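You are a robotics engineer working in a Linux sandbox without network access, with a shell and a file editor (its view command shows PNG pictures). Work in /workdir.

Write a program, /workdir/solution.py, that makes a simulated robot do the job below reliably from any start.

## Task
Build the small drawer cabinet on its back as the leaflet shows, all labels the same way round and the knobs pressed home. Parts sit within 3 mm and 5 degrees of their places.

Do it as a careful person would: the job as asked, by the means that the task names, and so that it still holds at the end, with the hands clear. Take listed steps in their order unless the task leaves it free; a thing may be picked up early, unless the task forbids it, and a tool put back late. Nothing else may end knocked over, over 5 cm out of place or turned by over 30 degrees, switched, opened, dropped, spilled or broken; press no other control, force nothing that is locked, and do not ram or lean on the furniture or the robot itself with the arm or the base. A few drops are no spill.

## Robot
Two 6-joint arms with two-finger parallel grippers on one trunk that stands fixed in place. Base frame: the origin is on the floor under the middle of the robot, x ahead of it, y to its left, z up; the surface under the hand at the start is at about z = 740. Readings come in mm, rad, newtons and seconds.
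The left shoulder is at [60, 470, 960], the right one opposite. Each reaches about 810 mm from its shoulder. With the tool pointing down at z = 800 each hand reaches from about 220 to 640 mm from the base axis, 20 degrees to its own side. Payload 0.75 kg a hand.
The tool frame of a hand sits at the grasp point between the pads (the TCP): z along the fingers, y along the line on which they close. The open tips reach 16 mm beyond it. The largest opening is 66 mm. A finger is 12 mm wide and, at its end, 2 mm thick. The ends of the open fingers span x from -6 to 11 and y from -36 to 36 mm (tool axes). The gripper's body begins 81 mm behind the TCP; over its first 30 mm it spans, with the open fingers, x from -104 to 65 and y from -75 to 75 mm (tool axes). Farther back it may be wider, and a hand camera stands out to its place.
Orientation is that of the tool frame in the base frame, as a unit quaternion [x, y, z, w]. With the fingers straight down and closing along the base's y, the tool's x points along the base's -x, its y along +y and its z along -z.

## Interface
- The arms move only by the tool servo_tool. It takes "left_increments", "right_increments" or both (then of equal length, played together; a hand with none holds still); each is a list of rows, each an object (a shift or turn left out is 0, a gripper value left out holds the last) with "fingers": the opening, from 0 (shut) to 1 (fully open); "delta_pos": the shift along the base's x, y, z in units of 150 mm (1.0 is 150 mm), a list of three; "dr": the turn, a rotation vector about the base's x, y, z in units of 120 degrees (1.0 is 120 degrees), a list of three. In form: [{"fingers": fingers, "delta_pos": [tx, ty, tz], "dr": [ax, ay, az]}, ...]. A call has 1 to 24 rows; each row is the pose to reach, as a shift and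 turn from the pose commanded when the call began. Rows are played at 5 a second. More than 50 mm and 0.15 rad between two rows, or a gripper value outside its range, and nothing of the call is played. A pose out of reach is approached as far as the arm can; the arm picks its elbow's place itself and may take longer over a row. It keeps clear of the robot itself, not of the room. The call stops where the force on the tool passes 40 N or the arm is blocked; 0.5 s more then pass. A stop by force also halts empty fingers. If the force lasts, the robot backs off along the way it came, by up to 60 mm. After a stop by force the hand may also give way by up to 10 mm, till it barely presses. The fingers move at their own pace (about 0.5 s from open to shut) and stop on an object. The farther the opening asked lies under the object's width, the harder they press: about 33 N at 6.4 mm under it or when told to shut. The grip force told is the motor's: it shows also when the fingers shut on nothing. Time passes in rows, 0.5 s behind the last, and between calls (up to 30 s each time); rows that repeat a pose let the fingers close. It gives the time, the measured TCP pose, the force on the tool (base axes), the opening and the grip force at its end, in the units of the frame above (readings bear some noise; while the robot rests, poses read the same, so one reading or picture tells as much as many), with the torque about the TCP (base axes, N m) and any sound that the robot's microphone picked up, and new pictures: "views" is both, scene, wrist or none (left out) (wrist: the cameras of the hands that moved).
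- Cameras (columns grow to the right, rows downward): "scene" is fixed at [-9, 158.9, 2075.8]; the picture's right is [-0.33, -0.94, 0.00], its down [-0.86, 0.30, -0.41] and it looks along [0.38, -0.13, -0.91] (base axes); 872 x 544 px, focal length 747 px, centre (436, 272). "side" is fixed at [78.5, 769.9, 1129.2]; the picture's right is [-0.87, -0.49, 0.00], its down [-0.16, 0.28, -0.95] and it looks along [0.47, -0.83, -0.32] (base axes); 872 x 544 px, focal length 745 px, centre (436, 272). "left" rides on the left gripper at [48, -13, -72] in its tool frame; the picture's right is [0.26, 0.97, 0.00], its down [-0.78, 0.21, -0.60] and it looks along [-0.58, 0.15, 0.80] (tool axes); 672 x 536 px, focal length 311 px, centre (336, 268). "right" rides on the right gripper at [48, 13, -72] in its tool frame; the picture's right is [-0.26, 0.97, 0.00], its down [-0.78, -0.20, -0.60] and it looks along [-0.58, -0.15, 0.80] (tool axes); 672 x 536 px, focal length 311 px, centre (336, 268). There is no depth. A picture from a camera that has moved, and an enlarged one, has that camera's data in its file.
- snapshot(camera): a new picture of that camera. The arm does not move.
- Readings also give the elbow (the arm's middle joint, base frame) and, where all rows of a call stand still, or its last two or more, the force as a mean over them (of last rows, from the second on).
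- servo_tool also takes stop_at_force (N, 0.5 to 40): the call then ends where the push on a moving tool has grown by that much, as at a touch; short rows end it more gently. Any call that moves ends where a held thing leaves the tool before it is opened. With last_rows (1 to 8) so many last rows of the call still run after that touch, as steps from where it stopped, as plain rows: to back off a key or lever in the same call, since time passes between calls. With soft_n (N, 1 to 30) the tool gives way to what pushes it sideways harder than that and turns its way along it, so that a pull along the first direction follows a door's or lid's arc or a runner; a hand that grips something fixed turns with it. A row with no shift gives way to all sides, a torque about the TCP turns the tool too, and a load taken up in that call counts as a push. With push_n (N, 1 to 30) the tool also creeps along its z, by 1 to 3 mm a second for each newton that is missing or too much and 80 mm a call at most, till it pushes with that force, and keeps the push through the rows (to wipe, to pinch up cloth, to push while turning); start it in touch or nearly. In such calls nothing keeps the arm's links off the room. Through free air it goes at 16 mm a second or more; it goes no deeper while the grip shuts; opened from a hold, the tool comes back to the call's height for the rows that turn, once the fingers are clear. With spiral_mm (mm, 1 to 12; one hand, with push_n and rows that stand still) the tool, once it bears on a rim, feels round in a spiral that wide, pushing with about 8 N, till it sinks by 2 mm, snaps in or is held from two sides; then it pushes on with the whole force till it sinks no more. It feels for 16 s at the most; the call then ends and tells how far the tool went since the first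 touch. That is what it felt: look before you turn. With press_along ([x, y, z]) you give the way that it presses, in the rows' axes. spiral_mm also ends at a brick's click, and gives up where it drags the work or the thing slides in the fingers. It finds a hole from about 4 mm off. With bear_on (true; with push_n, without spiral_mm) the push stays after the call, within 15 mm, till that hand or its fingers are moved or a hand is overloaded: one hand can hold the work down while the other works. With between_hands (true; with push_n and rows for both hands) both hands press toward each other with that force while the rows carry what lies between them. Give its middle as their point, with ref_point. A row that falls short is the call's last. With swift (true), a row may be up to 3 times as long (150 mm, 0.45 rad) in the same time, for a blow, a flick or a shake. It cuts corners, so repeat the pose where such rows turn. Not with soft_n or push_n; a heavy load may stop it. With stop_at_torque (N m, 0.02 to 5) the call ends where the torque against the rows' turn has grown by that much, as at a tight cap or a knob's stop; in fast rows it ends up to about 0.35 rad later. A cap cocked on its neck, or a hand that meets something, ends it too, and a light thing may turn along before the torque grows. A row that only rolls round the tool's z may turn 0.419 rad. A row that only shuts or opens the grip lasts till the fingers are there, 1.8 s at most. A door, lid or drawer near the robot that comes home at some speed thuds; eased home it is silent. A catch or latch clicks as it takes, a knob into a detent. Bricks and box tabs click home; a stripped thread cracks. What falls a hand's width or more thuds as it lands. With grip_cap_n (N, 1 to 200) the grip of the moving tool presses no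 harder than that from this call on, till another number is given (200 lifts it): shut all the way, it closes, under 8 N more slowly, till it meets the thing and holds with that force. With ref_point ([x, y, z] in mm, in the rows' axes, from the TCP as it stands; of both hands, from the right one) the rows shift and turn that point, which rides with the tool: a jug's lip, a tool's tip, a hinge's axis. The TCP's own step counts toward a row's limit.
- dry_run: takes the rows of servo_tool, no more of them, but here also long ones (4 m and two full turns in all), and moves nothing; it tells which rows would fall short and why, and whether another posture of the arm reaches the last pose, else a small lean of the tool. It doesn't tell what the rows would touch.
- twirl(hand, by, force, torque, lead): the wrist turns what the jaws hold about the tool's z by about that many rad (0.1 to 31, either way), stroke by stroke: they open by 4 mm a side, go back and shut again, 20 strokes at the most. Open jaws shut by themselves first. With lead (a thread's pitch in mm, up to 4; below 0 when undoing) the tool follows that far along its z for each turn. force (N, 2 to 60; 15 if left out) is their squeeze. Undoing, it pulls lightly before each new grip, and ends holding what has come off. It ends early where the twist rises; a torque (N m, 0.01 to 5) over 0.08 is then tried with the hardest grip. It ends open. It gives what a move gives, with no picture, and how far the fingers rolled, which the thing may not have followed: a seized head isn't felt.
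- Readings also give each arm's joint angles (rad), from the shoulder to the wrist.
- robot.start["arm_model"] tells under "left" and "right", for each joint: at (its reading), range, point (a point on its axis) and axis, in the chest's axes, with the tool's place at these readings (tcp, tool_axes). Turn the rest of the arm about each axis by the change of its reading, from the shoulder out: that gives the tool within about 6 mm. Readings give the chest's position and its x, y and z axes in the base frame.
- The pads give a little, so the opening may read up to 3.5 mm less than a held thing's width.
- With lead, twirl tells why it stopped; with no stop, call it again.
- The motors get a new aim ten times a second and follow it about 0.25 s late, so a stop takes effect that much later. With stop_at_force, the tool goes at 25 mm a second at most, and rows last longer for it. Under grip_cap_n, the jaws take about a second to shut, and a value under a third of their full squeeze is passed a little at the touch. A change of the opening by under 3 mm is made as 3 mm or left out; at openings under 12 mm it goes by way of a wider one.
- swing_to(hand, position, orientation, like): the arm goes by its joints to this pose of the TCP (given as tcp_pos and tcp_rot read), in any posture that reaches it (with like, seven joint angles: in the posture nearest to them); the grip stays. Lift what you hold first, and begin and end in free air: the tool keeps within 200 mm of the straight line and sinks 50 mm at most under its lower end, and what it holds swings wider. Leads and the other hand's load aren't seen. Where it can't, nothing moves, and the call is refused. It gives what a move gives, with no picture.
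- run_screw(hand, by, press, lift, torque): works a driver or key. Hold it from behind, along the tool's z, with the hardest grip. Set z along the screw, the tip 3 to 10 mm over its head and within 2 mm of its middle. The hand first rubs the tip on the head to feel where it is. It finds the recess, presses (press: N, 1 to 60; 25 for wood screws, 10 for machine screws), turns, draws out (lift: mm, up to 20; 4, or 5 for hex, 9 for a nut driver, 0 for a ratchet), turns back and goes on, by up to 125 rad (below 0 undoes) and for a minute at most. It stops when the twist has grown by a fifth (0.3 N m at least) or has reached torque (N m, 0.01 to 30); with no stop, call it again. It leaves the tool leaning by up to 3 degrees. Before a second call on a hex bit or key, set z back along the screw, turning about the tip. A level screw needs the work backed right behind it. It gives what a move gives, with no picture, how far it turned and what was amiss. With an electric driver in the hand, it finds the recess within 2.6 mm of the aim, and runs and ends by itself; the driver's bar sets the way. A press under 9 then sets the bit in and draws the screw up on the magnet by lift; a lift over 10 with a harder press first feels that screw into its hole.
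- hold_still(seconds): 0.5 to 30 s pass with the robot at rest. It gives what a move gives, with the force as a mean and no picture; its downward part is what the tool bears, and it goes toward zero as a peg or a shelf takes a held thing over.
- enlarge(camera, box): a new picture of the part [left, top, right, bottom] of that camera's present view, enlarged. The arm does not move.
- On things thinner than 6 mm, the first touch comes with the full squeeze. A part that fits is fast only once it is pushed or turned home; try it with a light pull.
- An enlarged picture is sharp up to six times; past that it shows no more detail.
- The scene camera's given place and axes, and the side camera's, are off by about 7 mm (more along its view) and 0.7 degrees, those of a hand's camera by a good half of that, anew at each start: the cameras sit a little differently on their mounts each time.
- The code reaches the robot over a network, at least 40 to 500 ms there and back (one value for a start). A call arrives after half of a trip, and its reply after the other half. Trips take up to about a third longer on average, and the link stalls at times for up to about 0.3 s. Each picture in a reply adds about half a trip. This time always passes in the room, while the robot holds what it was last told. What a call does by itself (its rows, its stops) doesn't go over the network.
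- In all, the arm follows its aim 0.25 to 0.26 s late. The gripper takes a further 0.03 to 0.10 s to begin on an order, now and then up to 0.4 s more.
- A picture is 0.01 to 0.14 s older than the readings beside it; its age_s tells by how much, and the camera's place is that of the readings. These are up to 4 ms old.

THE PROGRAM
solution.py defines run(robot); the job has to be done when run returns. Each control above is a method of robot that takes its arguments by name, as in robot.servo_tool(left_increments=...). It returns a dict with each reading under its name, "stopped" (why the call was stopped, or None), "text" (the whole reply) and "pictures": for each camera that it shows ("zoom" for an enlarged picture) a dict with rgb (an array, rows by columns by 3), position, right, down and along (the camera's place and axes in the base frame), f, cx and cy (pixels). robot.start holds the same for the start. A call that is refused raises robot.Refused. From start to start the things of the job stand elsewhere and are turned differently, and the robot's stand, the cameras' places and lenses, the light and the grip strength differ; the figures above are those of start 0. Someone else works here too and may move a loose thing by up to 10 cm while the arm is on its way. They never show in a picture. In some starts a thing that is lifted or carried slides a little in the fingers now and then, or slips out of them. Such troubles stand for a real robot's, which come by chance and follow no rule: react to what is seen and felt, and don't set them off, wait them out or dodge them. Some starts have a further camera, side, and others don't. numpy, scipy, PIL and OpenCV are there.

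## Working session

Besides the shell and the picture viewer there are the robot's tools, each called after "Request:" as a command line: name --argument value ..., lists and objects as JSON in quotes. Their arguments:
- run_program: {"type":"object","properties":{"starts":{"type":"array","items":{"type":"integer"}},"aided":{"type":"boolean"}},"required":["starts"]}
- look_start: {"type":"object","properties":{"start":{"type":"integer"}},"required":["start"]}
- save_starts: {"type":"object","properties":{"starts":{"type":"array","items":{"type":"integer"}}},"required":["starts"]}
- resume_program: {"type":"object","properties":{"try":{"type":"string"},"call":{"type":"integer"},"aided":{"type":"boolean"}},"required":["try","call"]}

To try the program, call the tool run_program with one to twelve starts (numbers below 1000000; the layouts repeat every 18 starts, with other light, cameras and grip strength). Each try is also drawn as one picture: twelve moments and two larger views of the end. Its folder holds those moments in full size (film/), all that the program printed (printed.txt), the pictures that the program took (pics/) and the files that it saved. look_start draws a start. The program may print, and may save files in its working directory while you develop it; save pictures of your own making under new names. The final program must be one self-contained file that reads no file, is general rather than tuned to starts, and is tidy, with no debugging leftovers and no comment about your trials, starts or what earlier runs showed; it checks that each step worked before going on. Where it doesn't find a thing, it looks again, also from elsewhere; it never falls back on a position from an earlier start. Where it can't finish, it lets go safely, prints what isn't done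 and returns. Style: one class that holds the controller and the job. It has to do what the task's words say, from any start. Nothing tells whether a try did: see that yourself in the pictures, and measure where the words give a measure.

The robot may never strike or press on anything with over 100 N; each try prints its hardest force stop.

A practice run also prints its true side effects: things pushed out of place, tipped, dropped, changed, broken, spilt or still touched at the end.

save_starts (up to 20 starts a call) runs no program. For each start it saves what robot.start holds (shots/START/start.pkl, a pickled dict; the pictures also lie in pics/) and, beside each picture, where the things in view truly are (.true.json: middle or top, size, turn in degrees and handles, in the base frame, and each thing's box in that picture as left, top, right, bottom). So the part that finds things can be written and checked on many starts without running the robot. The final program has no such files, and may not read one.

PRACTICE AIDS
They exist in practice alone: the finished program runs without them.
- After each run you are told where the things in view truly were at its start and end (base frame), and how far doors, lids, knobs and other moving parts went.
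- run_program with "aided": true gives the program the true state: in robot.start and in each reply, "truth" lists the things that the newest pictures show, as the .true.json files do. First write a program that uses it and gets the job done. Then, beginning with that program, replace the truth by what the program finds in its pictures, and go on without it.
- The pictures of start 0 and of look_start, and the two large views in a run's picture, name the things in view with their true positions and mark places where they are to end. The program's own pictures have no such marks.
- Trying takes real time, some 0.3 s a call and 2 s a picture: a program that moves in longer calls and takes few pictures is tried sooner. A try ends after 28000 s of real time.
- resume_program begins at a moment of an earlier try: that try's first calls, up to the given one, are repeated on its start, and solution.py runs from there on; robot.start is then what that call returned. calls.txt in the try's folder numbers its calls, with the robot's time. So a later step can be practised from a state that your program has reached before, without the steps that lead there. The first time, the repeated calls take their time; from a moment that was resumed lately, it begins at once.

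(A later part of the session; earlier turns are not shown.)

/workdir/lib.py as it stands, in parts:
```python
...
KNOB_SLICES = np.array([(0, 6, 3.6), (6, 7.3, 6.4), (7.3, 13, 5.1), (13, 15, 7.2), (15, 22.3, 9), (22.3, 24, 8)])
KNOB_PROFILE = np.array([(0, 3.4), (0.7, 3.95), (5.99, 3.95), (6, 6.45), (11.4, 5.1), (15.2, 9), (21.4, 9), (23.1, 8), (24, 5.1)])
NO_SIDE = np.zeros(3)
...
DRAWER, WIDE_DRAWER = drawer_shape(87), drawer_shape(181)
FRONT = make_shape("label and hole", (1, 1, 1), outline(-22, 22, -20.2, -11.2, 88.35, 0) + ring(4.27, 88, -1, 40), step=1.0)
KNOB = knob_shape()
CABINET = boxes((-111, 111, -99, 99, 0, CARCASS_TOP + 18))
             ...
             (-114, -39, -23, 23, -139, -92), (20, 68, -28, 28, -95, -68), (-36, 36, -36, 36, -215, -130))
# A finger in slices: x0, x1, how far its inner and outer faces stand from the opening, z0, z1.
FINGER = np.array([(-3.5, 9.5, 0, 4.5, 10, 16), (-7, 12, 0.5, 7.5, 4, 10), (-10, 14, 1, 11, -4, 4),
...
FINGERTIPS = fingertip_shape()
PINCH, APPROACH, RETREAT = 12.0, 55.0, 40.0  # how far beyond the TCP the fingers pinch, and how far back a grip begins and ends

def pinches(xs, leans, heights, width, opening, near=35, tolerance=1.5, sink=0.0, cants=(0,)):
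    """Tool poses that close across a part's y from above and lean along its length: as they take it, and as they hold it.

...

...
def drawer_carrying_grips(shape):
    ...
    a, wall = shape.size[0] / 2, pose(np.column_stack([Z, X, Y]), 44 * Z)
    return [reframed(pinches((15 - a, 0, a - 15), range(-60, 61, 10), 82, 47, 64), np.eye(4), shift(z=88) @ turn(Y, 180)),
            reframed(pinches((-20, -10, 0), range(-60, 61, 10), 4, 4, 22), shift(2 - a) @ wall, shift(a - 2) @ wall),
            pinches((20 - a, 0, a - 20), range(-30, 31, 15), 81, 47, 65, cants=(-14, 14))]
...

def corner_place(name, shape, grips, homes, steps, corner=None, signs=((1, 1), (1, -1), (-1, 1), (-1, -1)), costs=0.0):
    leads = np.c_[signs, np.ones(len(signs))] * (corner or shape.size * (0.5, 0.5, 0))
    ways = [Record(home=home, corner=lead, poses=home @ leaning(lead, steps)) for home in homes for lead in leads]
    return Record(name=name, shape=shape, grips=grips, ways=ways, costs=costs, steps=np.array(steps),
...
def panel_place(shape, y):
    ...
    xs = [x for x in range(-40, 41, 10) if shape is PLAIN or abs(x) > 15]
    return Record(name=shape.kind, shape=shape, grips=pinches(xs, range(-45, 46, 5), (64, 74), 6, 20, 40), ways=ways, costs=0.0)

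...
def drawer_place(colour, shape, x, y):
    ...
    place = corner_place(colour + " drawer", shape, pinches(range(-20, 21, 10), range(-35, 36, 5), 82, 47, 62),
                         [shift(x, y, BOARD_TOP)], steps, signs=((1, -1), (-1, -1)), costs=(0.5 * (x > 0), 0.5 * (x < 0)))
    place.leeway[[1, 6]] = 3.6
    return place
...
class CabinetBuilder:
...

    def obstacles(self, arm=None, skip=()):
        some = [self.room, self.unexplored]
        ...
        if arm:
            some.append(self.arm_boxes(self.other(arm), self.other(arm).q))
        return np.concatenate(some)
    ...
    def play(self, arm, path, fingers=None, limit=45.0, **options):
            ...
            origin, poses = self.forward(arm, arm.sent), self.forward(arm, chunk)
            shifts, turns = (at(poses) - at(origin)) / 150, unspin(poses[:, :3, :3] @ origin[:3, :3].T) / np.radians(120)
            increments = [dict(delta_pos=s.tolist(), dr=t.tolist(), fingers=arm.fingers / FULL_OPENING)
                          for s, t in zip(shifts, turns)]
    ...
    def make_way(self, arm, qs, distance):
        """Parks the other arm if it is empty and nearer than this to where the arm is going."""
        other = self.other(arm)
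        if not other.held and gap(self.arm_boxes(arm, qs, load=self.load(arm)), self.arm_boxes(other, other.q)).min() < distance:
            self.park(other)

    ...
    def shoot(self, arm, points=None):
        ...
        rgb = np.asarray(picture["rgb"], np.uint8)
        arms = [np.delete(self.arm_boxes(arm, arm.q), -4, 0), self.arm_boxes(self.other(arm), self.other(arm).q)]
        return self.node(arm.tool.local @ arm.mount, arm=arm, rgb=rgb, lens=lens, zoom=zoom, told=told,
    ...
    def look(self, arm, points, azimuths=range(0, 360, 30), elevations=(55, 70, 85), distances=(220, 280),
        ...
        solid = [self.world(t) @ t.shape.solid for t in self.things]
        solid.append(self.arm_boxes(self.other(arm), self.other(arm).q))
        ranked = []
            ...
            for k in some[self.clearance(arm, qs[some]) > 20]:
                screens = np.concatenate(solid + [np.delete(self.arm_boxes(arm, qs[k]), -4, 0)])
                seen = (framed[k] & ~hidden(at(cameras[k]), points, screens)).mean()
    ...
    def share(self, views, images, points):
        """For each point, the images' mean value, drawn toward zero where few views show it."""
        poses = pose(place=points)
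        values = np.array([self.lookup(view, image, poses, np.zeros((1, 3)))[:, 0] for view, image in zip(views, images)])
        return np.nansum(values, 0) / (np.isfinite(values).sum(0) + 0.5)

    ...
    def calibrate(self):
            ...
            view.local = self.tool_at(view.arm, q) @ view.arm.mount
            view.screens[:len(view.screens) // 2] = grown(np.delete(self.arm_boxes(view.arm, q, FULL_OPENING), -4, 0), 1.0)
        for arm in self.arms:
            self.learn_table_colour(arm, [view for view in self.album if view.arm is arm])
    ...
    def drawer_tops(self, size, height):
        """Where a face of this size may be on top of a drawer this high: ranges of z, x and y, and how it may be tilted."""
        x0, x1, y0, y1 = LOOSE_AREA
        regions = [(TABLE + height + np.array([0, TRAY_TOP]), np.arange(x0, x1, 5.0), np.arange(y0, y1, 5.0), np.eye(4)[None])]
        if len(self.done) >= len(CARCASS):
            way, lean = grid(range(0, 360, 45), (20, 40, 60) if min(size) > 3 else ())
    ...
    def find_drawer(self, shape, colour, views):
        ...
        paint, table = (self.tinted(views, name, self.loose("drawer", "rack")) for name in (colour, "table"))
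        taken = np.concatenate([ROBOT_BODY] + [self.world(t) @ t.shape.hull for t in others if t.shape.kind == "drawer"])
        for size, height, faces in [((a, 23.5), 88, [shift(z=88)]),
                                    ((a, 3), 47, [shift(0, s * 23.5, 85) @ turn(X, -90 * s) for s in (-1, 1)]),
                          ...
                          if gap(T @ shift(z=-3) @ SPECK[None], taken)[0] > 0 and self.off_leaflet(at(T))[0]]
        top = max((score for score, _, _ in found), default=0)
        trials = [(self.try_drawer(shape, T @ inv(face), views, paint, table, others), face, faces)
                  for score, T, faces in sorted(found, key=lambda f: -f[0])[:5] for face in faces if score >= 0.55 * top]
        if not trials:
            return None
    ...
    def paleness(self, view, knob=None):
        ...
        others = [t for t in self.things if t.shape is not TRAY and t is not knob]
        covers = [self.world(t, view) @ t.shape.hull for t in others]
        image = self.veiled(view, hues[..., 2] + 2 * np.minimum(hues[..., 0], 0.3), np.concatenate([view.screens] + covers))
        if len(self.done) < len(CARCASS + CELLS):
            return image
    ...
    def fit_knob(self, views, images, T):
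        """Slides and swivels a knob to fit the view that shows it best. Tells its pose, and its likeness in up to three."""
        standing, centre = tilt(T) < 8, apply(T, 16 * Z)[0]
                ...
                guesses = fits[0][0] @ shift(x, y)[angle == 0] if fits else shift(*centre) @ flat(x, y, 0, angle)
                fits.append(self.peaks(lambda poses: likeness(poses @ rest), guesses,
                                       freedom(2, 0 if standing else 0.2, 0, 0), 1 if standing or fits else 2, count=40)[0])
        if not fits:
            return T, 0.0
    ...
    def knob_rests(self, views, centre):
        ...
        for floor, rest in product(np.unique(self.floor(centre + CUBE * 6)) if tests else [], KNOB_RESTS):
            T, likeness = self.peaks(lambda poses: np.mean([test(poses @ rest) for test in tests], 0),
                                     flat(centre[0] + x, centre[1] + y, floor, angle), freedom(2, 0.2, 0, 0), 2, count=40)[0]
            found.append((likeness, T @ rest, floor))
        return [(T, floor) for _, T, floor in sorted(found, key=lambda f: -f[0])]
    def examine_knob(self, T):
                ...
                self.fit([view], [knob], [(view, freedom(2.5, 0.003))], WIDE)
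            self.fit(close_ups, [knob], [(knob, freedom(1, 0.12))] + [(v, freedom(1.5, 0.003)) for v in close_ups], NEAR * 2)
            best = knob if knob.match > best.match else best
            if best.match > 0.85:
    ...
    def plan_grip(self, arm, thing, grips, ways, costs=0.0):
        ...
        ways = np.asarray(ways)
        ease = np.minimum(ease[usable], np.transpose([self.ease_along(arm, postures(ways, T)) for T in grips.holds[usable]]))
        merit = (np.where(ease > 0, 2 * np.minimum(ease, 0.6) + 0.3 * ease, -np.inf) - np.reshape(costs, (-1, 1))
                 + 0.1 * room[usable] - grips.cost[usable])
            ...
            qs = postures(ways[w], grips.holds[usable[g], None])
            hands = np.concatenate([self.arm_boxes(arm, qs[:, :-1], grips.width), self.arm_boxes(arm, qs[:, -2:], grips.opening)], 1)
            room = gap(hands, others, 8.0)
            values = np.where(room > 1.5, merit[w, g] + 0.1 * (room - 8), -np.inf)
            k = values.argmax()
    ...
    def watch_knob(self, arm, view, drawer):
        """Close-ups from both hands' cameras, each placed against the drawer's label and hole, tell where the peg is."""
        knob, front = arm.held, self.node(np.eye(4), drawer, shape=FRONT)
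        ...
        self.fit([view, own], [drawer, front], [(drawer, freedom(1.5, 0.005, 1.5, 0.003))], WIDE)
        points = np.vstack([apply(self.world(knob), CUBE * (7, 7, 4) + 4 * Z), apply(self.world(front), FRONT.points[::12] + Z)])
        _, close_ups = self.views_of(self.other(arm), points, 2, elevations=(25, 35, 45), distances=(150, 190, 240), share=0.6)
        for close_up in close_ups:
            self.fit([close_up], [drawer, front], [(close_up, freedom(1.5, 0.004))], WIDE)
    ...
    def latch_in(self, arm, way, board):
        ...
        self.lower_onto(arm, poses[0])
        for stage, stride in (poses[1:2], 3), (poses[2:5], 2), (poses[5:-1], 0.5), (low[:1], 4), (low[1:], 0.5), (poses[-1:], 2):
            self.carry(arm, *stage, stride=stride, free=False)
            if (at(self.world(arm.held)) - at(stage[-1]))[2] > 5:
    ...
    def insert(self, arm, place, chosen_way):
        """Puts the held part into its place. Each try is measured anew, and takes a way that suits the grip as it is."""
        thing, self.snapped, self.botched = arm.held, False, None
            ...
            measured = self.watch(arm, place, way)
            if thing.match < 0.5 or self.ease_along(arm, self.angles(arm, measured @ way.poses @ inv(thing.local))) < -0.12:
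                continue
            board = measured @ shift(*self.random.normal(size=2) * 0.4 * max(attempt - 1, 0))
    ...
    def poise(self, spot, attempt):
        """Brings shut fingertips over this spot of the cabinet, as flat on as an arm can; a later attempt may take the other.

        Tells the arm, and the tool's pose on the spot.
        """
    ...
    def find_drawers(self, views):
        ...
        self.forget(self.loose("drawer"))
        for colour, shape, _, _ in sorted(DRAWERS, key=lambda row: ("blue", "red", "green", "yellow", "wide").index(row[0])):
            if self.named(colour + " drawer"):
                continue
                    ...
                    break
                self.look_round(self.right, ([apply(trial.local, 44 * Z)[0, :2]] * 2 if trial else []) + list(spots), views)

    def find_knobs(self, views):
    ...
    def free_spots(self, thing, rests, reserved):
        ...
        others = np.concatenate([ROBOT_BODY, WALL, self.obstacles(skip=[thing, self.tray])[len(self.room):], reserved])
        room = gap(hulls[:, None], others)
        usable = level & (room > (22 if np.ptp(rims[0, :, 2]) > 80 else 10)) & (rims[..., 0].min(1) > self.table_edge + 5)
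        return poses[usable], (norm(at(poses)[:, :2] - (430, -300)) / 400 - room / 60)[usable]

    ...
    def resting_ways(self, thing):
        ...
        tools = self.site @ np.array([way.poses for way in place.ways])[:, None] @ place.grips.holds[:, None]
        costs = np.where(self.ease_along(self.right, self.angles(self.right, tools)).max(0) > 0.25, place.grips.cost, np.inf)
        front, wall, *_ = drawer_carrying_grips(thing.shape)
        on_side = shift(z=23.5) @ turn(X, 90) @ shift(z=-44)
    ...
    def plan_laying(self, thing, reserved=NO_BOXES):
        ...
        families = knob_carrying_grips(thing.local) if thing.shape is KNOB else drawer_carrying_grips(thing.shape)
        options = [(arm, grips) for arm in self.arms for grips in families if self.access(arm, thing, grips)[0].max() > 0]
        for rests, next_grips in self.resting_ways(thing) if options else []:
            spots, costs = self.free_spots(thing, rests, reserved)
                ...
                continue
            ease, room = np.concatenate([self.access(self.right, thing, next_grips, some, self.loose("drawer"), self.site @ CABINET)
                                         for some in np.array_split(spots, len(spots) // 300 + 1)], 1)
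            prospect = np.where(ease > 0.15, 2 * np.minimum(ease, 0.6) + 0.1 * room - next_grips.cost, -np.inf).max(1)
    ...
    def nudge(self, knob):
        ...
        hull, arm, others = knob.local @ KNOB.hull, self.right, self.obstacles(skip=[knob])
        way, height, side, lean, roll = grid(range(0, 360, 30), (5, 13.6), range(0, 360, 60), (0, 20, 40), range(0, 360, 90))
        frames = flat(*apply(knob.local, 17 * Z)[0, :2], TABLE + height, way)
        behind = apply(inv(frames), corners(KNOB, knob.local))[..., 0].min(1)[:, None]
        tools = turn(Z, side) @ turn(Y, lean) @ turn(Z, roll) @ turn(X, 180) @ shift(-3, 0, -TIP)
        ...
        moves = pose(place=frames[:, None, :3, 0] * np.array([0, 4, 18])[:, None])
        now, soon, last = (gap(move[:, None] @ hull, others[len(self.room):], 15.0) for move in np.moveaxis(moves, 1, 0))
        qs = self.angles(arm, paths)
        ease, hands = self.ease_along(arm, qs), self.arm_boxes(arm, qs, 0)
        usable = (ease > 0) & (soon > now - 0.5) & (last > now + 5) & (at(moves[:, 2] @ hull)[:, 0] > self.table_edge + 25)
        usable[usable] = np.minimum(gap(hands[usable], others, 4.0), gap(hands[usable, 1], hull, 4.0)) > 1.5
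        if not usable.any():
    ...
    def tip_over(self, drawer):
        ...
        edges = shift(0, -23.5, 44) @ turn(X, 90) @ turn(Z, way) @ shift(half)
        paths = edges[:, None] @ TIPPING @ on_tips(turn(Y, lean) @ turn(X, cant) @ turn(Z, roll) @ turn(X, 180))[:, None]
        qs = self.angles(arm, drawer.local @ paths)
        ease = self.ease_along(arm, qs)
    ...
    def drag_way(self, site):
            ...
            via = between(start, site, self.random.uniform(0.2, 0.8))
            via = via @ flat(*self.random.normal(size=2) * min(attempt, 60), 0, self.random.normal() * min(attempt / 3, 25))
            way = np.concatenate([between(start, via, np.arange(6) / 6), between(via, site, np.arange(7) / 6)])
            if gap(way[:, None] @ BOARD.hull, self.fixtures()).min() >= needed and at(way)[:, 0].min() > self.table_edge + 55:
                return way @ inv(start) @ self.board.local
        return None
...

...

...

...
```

```bash
cd /workdir && cp lib.py /tmp/lib_old.py && python - <<'EOF'
import sys; sys.path.insert(0,'t')
from ed import *
sub('p/b_kit.py',
"KNOB_PROFILE = np.array([(0, 3.4), (0.7, 3.95), (5.99, 3.95), (6, 6.45), (11.4, 5.1), (15.2, 9), (21.4, 9), (23.1, 8), (24, 5.1)])",
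"# The same as a line: height, radius.\nKNOB_PROFILE = np.array([(0, 3.4), (0.7, 3.95), (5.99, 3.95), (6, 6.45), (11.4, 5.1), (15.2, 9), (21.4, 9),\n                         (23.1, 8), (24, 5.1)])",
'''FRONT = make_shape("label and hole", (1, 1, 1), outline(-22, 22, -20.2, -11.2, 88.35, 0) + ring(4.27, 88, -1, 40), step=1.0)''',
'''FRONT = make_shape("label and hole", (1, 1, 1), outline(-22, 22, -20.2, -11.2, 88.35, 0) + ring(4.27, 88, -1, 40),
                   step=1.0)''',
'''PINCH, APPROACH, RETREAT = 12.0, 55.0, 40.0  # how far beyond the TCP the fingers pinch, and how far back a grip begins and ends''',
'''PINCH = 12.0  # how far beyond the TCP the fingers pinch
APPROACH, RETREAT = 55.0, 40.0  # how far back a grip begins and ends''',
'''"""Tool poses that close across a part's y from above and lean along its length: as they take it, and as they hold it.''',
'''"""Tool poses that close across a part's y from above and lean along its length: as they take and as they hold it.''',
'''    return [reframed(pinches((15 - a, 0, a - 15), range(-60, 61, 10), 82, 47, 64), np.eye(4), shift(z=88) @ turn(Y, 180)),
''', '''    upside_down = shift(z=88) @ turn(Y, 180)
    return [reframed(pinches((15 - a, 0, a - 15), range(-60, 61, 10), 82, 47, 64), np.eye(4), upside_down),
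''',
'''    return Record(name=shape.kind, shape=shape, grips=pinches(xs, range(-45, 46, 5), (64, 74), 6, 20, 40), ways=ways, costs=0.0)''',
'''    grips = pinches(xs, range(-45, 46, 5), (64, 74), 6, 20, 40)
    return Record(name=shape.kind, shape=shape, grips=grips, ways=ways, costs=0.0)''',
'''[shift(x, y, BOARD_TOP)], steps, signs=((1, -1), (-1, -1)), costs=(0.5 * (x > 0), 0.5 * (x < 0)))''',
'''[shift(x, y, BOARD_TOP)], steps, signs=((1, -1), (-1, -1)),
                         costs=(0.5 * (x > 0), 0.5 * (x < 0)))''',
'''def corner_place(name, shape, grips, homes, steps, corner=None, signs=((1, 1), (1, -1), (-1, 1), (-1, -1)), costs=0.0):
''', '''def corner_place(name, shape, grips, homes, steps, corner=None, signs=((1, 1), (1, -1), (-1, 1), (-1, -1)), costs=0.0):
    """A place with the ways of leading a part into it. The leeway is how far above each step the corner may stay."""
''')
sub('p/c_arm.py',
'''            shifts, turns = (at(poses) - at(origin)) / 150, unspin(poses[:, :3, :3] @ origin[:3, :3].T) / np.radians(120)
''', '''            shifts = (at(poses) - at(origin)) / 150
            turns = unspin(poses[:, :3, :3] @ origin[:3, :3].T) / np.radians(120)
''',
'''        other = self.other(arm)
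        if not other.held and gap(self.arm_boxes(arm, qs, load=self.load(arm)), self.arm_boxes(other, other.q)).min() < distance:
''', '''        other, swept = self.other(arm), self.arm_boxes(arm, qs, load=self.load(arm))
        if not other.held and gap(swept, self.arm_boxes(other, other.q)).min() < distance:
''')
sub('p/d_see.py',
'''        poses = pose(place=points)
        values = np.array([self.lookup(view, image, poses, np.zeros((1, 3)))[:, 0] for view, image in zip(views, images)])
''', '''        poses, origin = pose(place=points), np.zeros((1, 3))
        values = np.array([self.lookup(view, image, poses, origin)[:, 0] for view, image in zip(views, images)])
''')
sub('p/e_find.py',
'''            view.screens[:len(view.screens) // 2] = grown(np.delete(self.arm_boxes(view.arm, q, FULL_OPENING), -4, 0), 1.0)
''', '''            own = np.delete(self.arm_boxes(view.arm, q, FULL_OPENING), CAMERA_BOX, 0)
            view.screens[:len(own)] = grown(own, 1.0)
''',
'''"""Where a face of this size may be on top of a drawer this high: ranges of z, x and y, and how it may be tilted."""''',
'''"""Where a face of this size may be on top of a drawer this high: ranges of z, x and y, and its tilts."""''',
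'''        regions = [(TABLE + height + np.array([0, TRAY_TOP]), np.arange(x0, x1, 5.0), np.arange(y0, y1, 5.0), np.eye(4)[None])]
''', '''        x, y = np.arange(x0, x1, 5.0), np.arange(y0, y1, 5.0)
        regions = [(TABLE + height + np.array([0, TRAY_TOP]), x, y, np.eye(4)[None])]
''',
'''        taken = np.concatenate([ROBOT_BODY] + [self.world(t) @ t.shape.hull for t in others if t.shape.kind == "drawer"])
''', '''        drawers = [t for t in others if t.shape.kind == "drawer"]
        taken = np.concatenate([ROBOT_BODY] + [self.world(t) @ t.shape.hull for t in drawers])
''',
'''        top = max((score for score, _, _ in found), default=0)
        trials = [(self.try_drawer(shape, T @ inv(face), views, paint, table, others), face, faces)
                  for score, T, faces in sorted(found, key=lambda f: -f[0])[:5] for face in faces if score >= 0.55 * top]
''', '''        found.sort(key=lambda f: -f[0])
        trials = [(self.try_drawer(shape, T @ inv(face), views, paint, table, others), face, faces)
                  for score, T, faces in found[:5] for face in faces if score >= 0.55 * found[0][0]]
''',
'''        covers = [self.world(t, view) @ t.shape.hull for t in others]
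        image = self.veiled(view, hues[..., 2] + 2 * np.minimum(hues[..., 0], 0.3), np.concatenate([view.screens] + covers))
''', '''        covers = np.concatenate([view.screens] + [self.world(t, view) @ t.shape.hull for t in others])
        image = self.veiled(view, hues[..., 2] + 2 * np.minimum(hues[..., 0], 0.3), covers)
''',
'''"""Slides and swivels a knob to fit the view that shows it best. Tells its pose, and its likeness in up to three."""''',
'''"""Slides and swivels a knob to fit the view that shows it best. Tells its pose, and its mean likeness."""''',
'''                fits.append(self.peaks(lambda poses: likeness(poses @ rest), guesses,
                                       freedom(2, 0 if standing else 0.2, 0, 0), 1 if standing or fits else 2, count=40)[0])
''', '''                free, wanted = freedom(2, 0 if standing else 0.2, 0, 0), 1 if standing or fits else 2
                fits.append(self.peaks(lambda poses: likeness(poses @ rest), guesses, free, wanted, count=40)[0])
''',
'''            T, likeness = self.peaks(lambda poses: np.mean([test(poses @ rest) for test in tests], 0),
                                     flat(centre[0] + x, centre[1] + y, floor, angle), freedom(2, 0.2, 0, 0), 2, count=40)[0]
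''', '''            guesses = flat(centre[0] + x, centre[1] + y, floor, angle)
            T, likeness = self.peaks(lambda poses: np.mean([test(poses @ rest) for test in tests], 0), guesses,
                                     freedom(2, 0.2, 0, 0), 2, count=40)[0]
''',
'''            self.fit(close_ups, [knob], [(knob, freedom(1, 0.12))] + [(v, freedom(1.5, 0.003)) for v in close_ups], NEAR * 2)
''', '''            free = [(knob, freedom(1, 0.12))] + [(view, freedom(1.5, 0.003)) for view in close_ups]
            self.fit(close_ups, [knob], free, NEAR * 2)
''')
sub('p/d_see.py', "np.delete(self.arm_boxes(arm, arm.q), -4, 0), self.arm_boxes(self.other(arm), self.other(arm).q)]",
 "np.delete(self.arm_boxes(arm, arm.q), CAMERA_BOX, 0), self.other_boxes(arm)]",
 "solid.append(self.arm_boxes(self.other(arm), self.other(arm).q))", "solid.append(self.other_boxes(arm))",
 "np.delete(self.arm_boxes(arm, qs[k]), -4, 0)", "np.delete(self.arm_boxes(arm, qs[k]), CAMERA_BOX, 0)")
sub('p/c_arm.py', "some.append(self.arm_boxes(self.other(arm), self.other(arm).q))", "some.append(self.other_boxes(arm))",
 '''    def obstacles(self, arm=None, skip=()):''', '''    def other_boxes(self, arm):
        return self.arm_boxes(self.other(arm), self.other(arm).q)

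    def obstacles(self, arm=None, skip=()):''',
'''        other, swept = self.other(arm), self.arm_boxes(arm, qs, load=self.load(arm))
        if not other.held and gap(swept, self.arm_boxes(other, other.q)).min() < distance:
            self.park(other)
''', '''        swept = self.arm_boxes(arm, qs, load=self.load(arm))
        if not self.other(arm).held and gap(swept, self.other_boxes(arm)).min() < distance:
            self.park(self.other(arm))
''')
sub('p/b_kit.py', "# A finger in slices:", "CAMERA_BOX = -4  # where the camera's own box stands among an arm's\n# A finger in slices:")
sub('p/f_hand.py',
'''        ease = np.minimum(ease[usable], np.transpose([self.ease_along(arm, postures(ways, T)) for T in grips.holds[usable]]))
''', '''        on_the_way = [self.ease_along(arm, postures(ways, T)) for T in grips.holds[usable]]
        ease = np.minimum(ease[usable], np.transpose(on_the_way))
''',
'''            hands = np.concatenate([self.arm_boxes(arm, qs[:, :-1], grips.width), self.arm_boxes(arm, qs[:, -2:], grips.opening)], 1)
            room = gap(hands, others, 8.0)
''', '''            shut, opened = self.arm_boxes(arm, qs[:, :-1], grips.width), self.arm_boxes(arm, qs[:, -2:], grips.opening)
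            room = gap(np.concatenate([shut, opened], 1), others, 8.0)
''',
'''"""Close-ups from both hands' cameras, each placed against the drawer's label and hole, tell where the peg is."""''',
'''"""Close-ups from both hands, each placed against the drawer's label and hole, tell where the peg is."""''',
'''        points = np.vstack([apply(self.world(knob), CUBE * (7, 7, 4) + 4 * Z), apply(self.world(front), FRONT.points[::12] + Z)])
        _, close_ups = self.views_of(self.other(arm), points, 2, elevations=(25, 35, 45), distances=(150, 190, 240), share=0.6)
''', '''        peg = apply(self.world(knob), CUBE * (7, 7, 4) + 4 * Z)
        points = np.vstack([peg, apply(self.world(front), FRONT.points[::12] + Z)])
        _, close_ups = self.views_of(self.other(arm), points, 2, elevations=(25, 35, 45), distances=(150, 190, 240),
                                     share=0.6)
''',
'''        for stage, stride in (poses[1:2], 3), (poses[2:5], 2), (poses[5:-1], 0.5), (low[:1], 4), (low[1:], 0.5), (poses[-1:], 2):
''', '''        stages = poses[1:2], poses[2:5], poses[5:-1], low[:1], low[1:], poses[-1:]
        for stage, stride in zip(stages, (3, 2, 0.5, 4, 0.5, 2)):
''',
'''"""Puts the held part into its place. Each try is measured anew, and takes a way that suits the grip as it is."""''',
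'''"""Puts the held part into its place. Each attempt is measured anew, and takes a way that suits the grip."""''',
'''            if thing.match < 0.5 or self.ease_along(arm, self.angles(arm, measured @ way.poses @ inv(thing.local))) < -0.12:
''', '''            ease = self.ease_along(arm, self.angles(arm, measured @ way.poses @ inv(thing.local)))
            if thing.match < 0.5 or ease < -0.12:
''',
'''"""Brings shut fingertips over this spot of the cabinet, as flat on as an arm can; a later attempt may take the other.

        Tells the arm, and the tool's pose on the spot.''',
'''"""Brings shut fingertips over this spot of the cabinet, as flat on as an arm can.

        A later attempt may take the other arm. Tells the arm, and the tool's pose on the spot.''')
sub('p/g_job.py',
'''        for colour, shape, _, _ in sorted(DRAWERS, key=lambda row: ("blue", "red", "green", "yellow", "wide").index(row[0])):
''', '''        plainest_first = "blue", "red", "green", "yellow", "wide"
        for colour, shape, _, _ in sorted(DRAWERS, key=lambda row: plainest_first.index(row[0])):
''',
'''                self.look_round(self.right, ([apply(trial.local, 44 * Z)[0, :2]] * 2 if trial else []) + list(spots), views)
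''', '''                doubtful = [apply(trial.local, 44 * Z)[0, :2]] * 2 if trial else []
                self.look_round(self.right, doubtful + list(spots), views)
''',
'''        room = gap(hulls[:, None], others)
        usable = level & (room > (22 if np.ptp(rims[0, :, 2]) > 80 else 10)) & (rims[..., 0].min(1) > self.table_edge + 5)
''', '''        room, needed = gap(hulls[:, None], others), 22 if np.ptp(rims[0, :, 2]) > 80 else 10
        usable = level & (room > needed) & (rims[..., 0].min(1) > self.table_edge + 5)
''',
'''        costs = np.where(self.ease_along(self.right, self.angles(self.right, tools)).max(0) > 0.25, place.grips.cost, np.inf)
''', '''        ease = self.ease_along(self.right, self.angles(self.right, tools)).max(0)
        costs = np.where(ease > 0.25, place.grips.cost, np.inf)
''',
'''        options = [(arm, grips) for arm in self.arms for grips in families if self.access(arm, thing, grips)[0].max() > 0]
''', '''        options = [(arm, grips) for arm, grips in product(self.arms, families)
                   if self.access(arm, thing, grips)[0].max() > 0]
''',
'''            ease, room = np.concatenate([self.access(self.right, thing, next_grips, some, self.loose("drawer"), self.site @ CABINET)
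''', '''            gone, cabinet = self.loose("drawer"), self.site @ CABINET
            ease, room = np.concatenate([self.access(self.right, thing, next_grips, some, gone, cabinet)
''',
'''        way, height, side, lean, roll = grid(range(0, 360, 30), (5, 13.6), range(0, 360, 60), (0, 20, 40), range(0, 360, 90))
''', '''        way, height, side, lean, roll = grid(range(0, 360, 30), (5, 13.6), range(0, 360, 60), (0, 20, 40),
                                             range(0, 360, 90))
''',
'''        now, soon, last = (gap(move[:, None] @ hull, others[len(self.room):], 15.0) for move in np.moveaxis(moves, 1, 0))
''', '''        now, soon, last = (gap(moves[:, k, None] @ hull, others[len(self.room):], 15.0) for k in range(3))
''',
'''        usable = (ease > 0) & (soon > now - 0.5) & (last > now + 5) & (at(moves[:, 2] @ hull)[:, 0] > self.table_edge + 25)
''', '''        on_table = at(moves[:, 2] @ hull)[:, 0] > self.table_edge + 25
        usable = (ease > 0) & (soon > now - 0.5) & (last > now + 5) & on_table
''',
'''        paths = edges[:, None] @ TIPPING @ on_tips(turn(Y, lean) @ turn(X, cant) @ turn(Z, roll) @ turn(X, 180))[:, None]
''', '''        tools = on_tips(turn(Y, lean) @ turn(X, cant) @ turn(Z, roll) @ turn(X, 180))
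        paths = edges[:, None] @ TIPPING @ tools[:, None]
''',
'''            via = via @ flat(*self.random.normal(size=2) * min(attempt, 60), 0, self.random.normal() * min(attempt / 3, 25))
''', '''            x, y, angle = self.random.normal(size=3)
            via = via @ flat(x * min(attempt, 60), y * min(attempt, 60), 0, angle * min(attempt / 3, 25))
''',
'''            if gap(way[:, None] @ BOARD.hull, self.fixtures()).min() >= needed and at(way)[:, 0].min() > self.table_edge + 55:
''', '''            on_table = at(way)[:, 0].min() > self.table_edge + 55
            if on_table and gap(way[:, None] @ BOARD.hull, self.fixtures()).min() >= needed:
''',
'''                    start = np.max([self.access(arm, t, place.grips, gone=gone)[0][some] for t in self.candidates(place)], 0)
''', '''                    eases = [self.access(arm, thing, place.grips, gone=gone)[0] for thing in self.candidates(place)]
                    start = np.max(eases, 0)[some]
''',
'''                merits.append((2 * np.minimum(ease, 0.6) + 3 * np.minimum(ease, 0.1) - place.grips.cost[some]).max((1, 2)))
''', '''                merit = 2 * np.minimum(ease, 0.6) + 3 * np.minimum(ease, 0.1) - place.grips.cost[some]
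                merits.append(merit.max((1, 2)))
''',
'''        return next((site for site in sites[np.argsort(-merit)[:40]] if self.drag_way(site) is not None), self.board.local)
''', '''        best = sites[np.argsort(-merit)[:40]]
        return next((site for site in best if self.drag_way(site) is not None), self.board.local)
''',
'''        self.fit(views, self.cabinet(), [(view, freedom(3, 0.008)) for view in views] + [(side, LEAN) for side in sides])
''', '''        free = [(view, freedom(3, 0.008)) for view in views] + [(side, LEAN) for side in sides]
        self.fit(views, self.cabinet(), free)
''',
'''"""Gets a hand into free air. It may keep a part that it is to mount and still holds well; others it puts back."""''',
'''"""Gets a hand into free air. It may keep a part that it is to mount and holds well; others it puts back."""''',
'''"""Frees the hands, and looks anew at whatever may have moved. After some setbacks a drawer or knob is gripped anew."""''',
'''"""Frees the hands and looks anew at whatever may have moved. Every other time a drawer or knob is put back."""''',
'''            print("Not mounted:", ", ".join(place.name for place in self.unfilled(CARCASS + CELLS + HOLES)) or "nothing")
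''', '''            missing = [place.name for place in self.unfilled(CARCASS + CELLS + HOLES)]
            print("Not mounted:", ", ".join(missing) or "nothing")
''')
cut('p/g_job.py', "    def mount_one(self, places):", "    def check_cabinet(self):", '''    def choose_part(self, places):
        """The plan for the part to mount next, or None.

        A panel with little choice gets the first pick from the rack; a drawer that is easy to take makes room.
        """
        plans = filter(None, map(self.plan_mounting, places[:1] if places[0].shape is KNOB else places))
        return (max if places[0].shape.kind == "drawer" else min)(plans, key=lambda plan: plan.merit, default=None)

    def rearrange(self, places, stuck):
        """Moves a drawer or lying knob so that it is easier to take; if stuck, also by a push. Tells whether it did."""
        things = [t for place in places for t in self.candidates(place) if t.shape is not KNOB or tilt(t.local) > 8]
        plan = next(filter(None, map(self.plan_laying, sorted(things, key=lambda t: self.moves[t.name]))), None)
        if plan and self.moves[plan.thing.name] < 8:
            self.moves[plan.thing.name] += 1
            self.lay_anew(plan)
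            return True
        return stuck and any(self.nudge(t) if t.shape is KNOB else self.tip_over(t) for t in things)

    def mount_one(self, places):
        """Takes one step toward filling these places. Tells whether all are filled."""
        places = self.unfilled(places)
        if not places:
            return True
        plan = next((arm.grip for arm in self.arms if arm.held), None)
        if plan is None:
            if any(map(self.adopt, places)):
                return False
            plan = self.choose_part(places)
            awkward = plan is None or plan.ease < 0.2 and not self.moves[plan.thing.name]
            if awkward and places[0].shape.kind in ("drawer", "knob") and self.rearrange(places, plan is None):
                return False
            if plan is None:
                self.botched = None
                raise Setback(f"no {places[0].name} can be taken up")
            self.take(plan)
            self.lift_clear(plan.arm, 60)
        self.insert(plan.arm, plan.place, plan.way)
        return False

''')
sub('p/z_run.py', "\ndef run", "\n\ndef run") if False else None
EOF
./mk.sh; awk 'length>120' solution.py; tail -8 solution.py; cat > t/same.py <<'EOF'
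"""Feeds recorded replies to the old and the new code and compares the calls they make."""
import sys, importlib.util, numpy as np
def load(name, path):
    spec = importlib.util.spec_from_file_location(name, path); m = importlib.util.module_from_spec(spec); sys.modules[name] = m; spec.loader.exec_module(m); return m
folder, n, count = '/workdir/runs/' + sys.argv[1], int(sys.argv[2]), int(sys.argv[3])
outs = []
for name, path in ('old', '/tmp/lib_old.py'), ('new', '/workdir/lib.py'):
    m = load(name, path); m.note = lambda *a: None; calls = []
    d = m.replay(folder, n); inner = d.robot.r
    class Tap:
        Refused, start = inner.Refused, {}
        def __getattr__(s, f):
            def call(**kw):
                calls.append((f, repr(kw)))
                if len(calls) >= count: raise EOFError
                return getattr(inner, f)(**kw)
            return call
    d.robot.r = Tap()
    try: d.build()
    except (EOFError, AssertionError) as e: print(name, type(e).__name__, len(calls))
    outs.append(calls)
print('same' if outs[0] == outs[1] else ('differ at', next((k for k, (a, b) in enumerate(zip(*outs)) if a != b), None)), len(outs[0]))
EOF
(python t/same.py 062_start31 $(ls runs/062_start31/ck_0???.pkl | head -1 | sed 's/.*ck_0*//;s/.pkl//') 460 2>&1 | tail -4) & (python t/same.py 064_start31 501 300 2>&1 | tail -4); wait
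```

```text
            try:
                self.free_hand(arm, keep=False)
                self.park(arm)
            except (Setback, self.robot.Refused) as setback:
                print(f"In clearing the hands, {setback}.")

def run(robot):
    CabinetBuilder(robot).build()
old AssertionError 179
new AssertionError 179
same 179
Setback: the yellow drawer is not where it was.
Setback: something is in the right hand's way.
new AssertionError 354
same 354
```

```bash
cd /workdir && cat mk.sh && cat p/z_run.py && wc -l p/*.py && ls runs | tail -5
```

```text
#!/bin/bash
# mk.sh [experiment file] [resume checkpoint]: builds lib.py (offline) and solution.py
cd /workdir
cat p/[a-y]_*.py devkit.py > lib.py
if [ -z "$1" ]; then cat p/[a-z]_*.py > solution.py; else cat lib.py "$1" > solution.py; fi
if [ -n "$2" ]; then echo "RESUME = '/workdir/$2'" >> solution.py; python -c "
from lib import *
print('resume at call', Dev.restore('$2')._n)"; fi
python -m py_compile solution.py

def run(robot):
    CabinetBuilder(robot).build()
   141 p/a_geom.py
   373 p/b_kit.py
   320 p/c_arm.py
   240 p/d_see.py
   389 p/e_find.py
   378 p/f_hand.py
   493 p/g_job.py
     3 p/z_run.py
  2337 total
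062_start40
062_start51
063_start31
064_start31
065_start37
```

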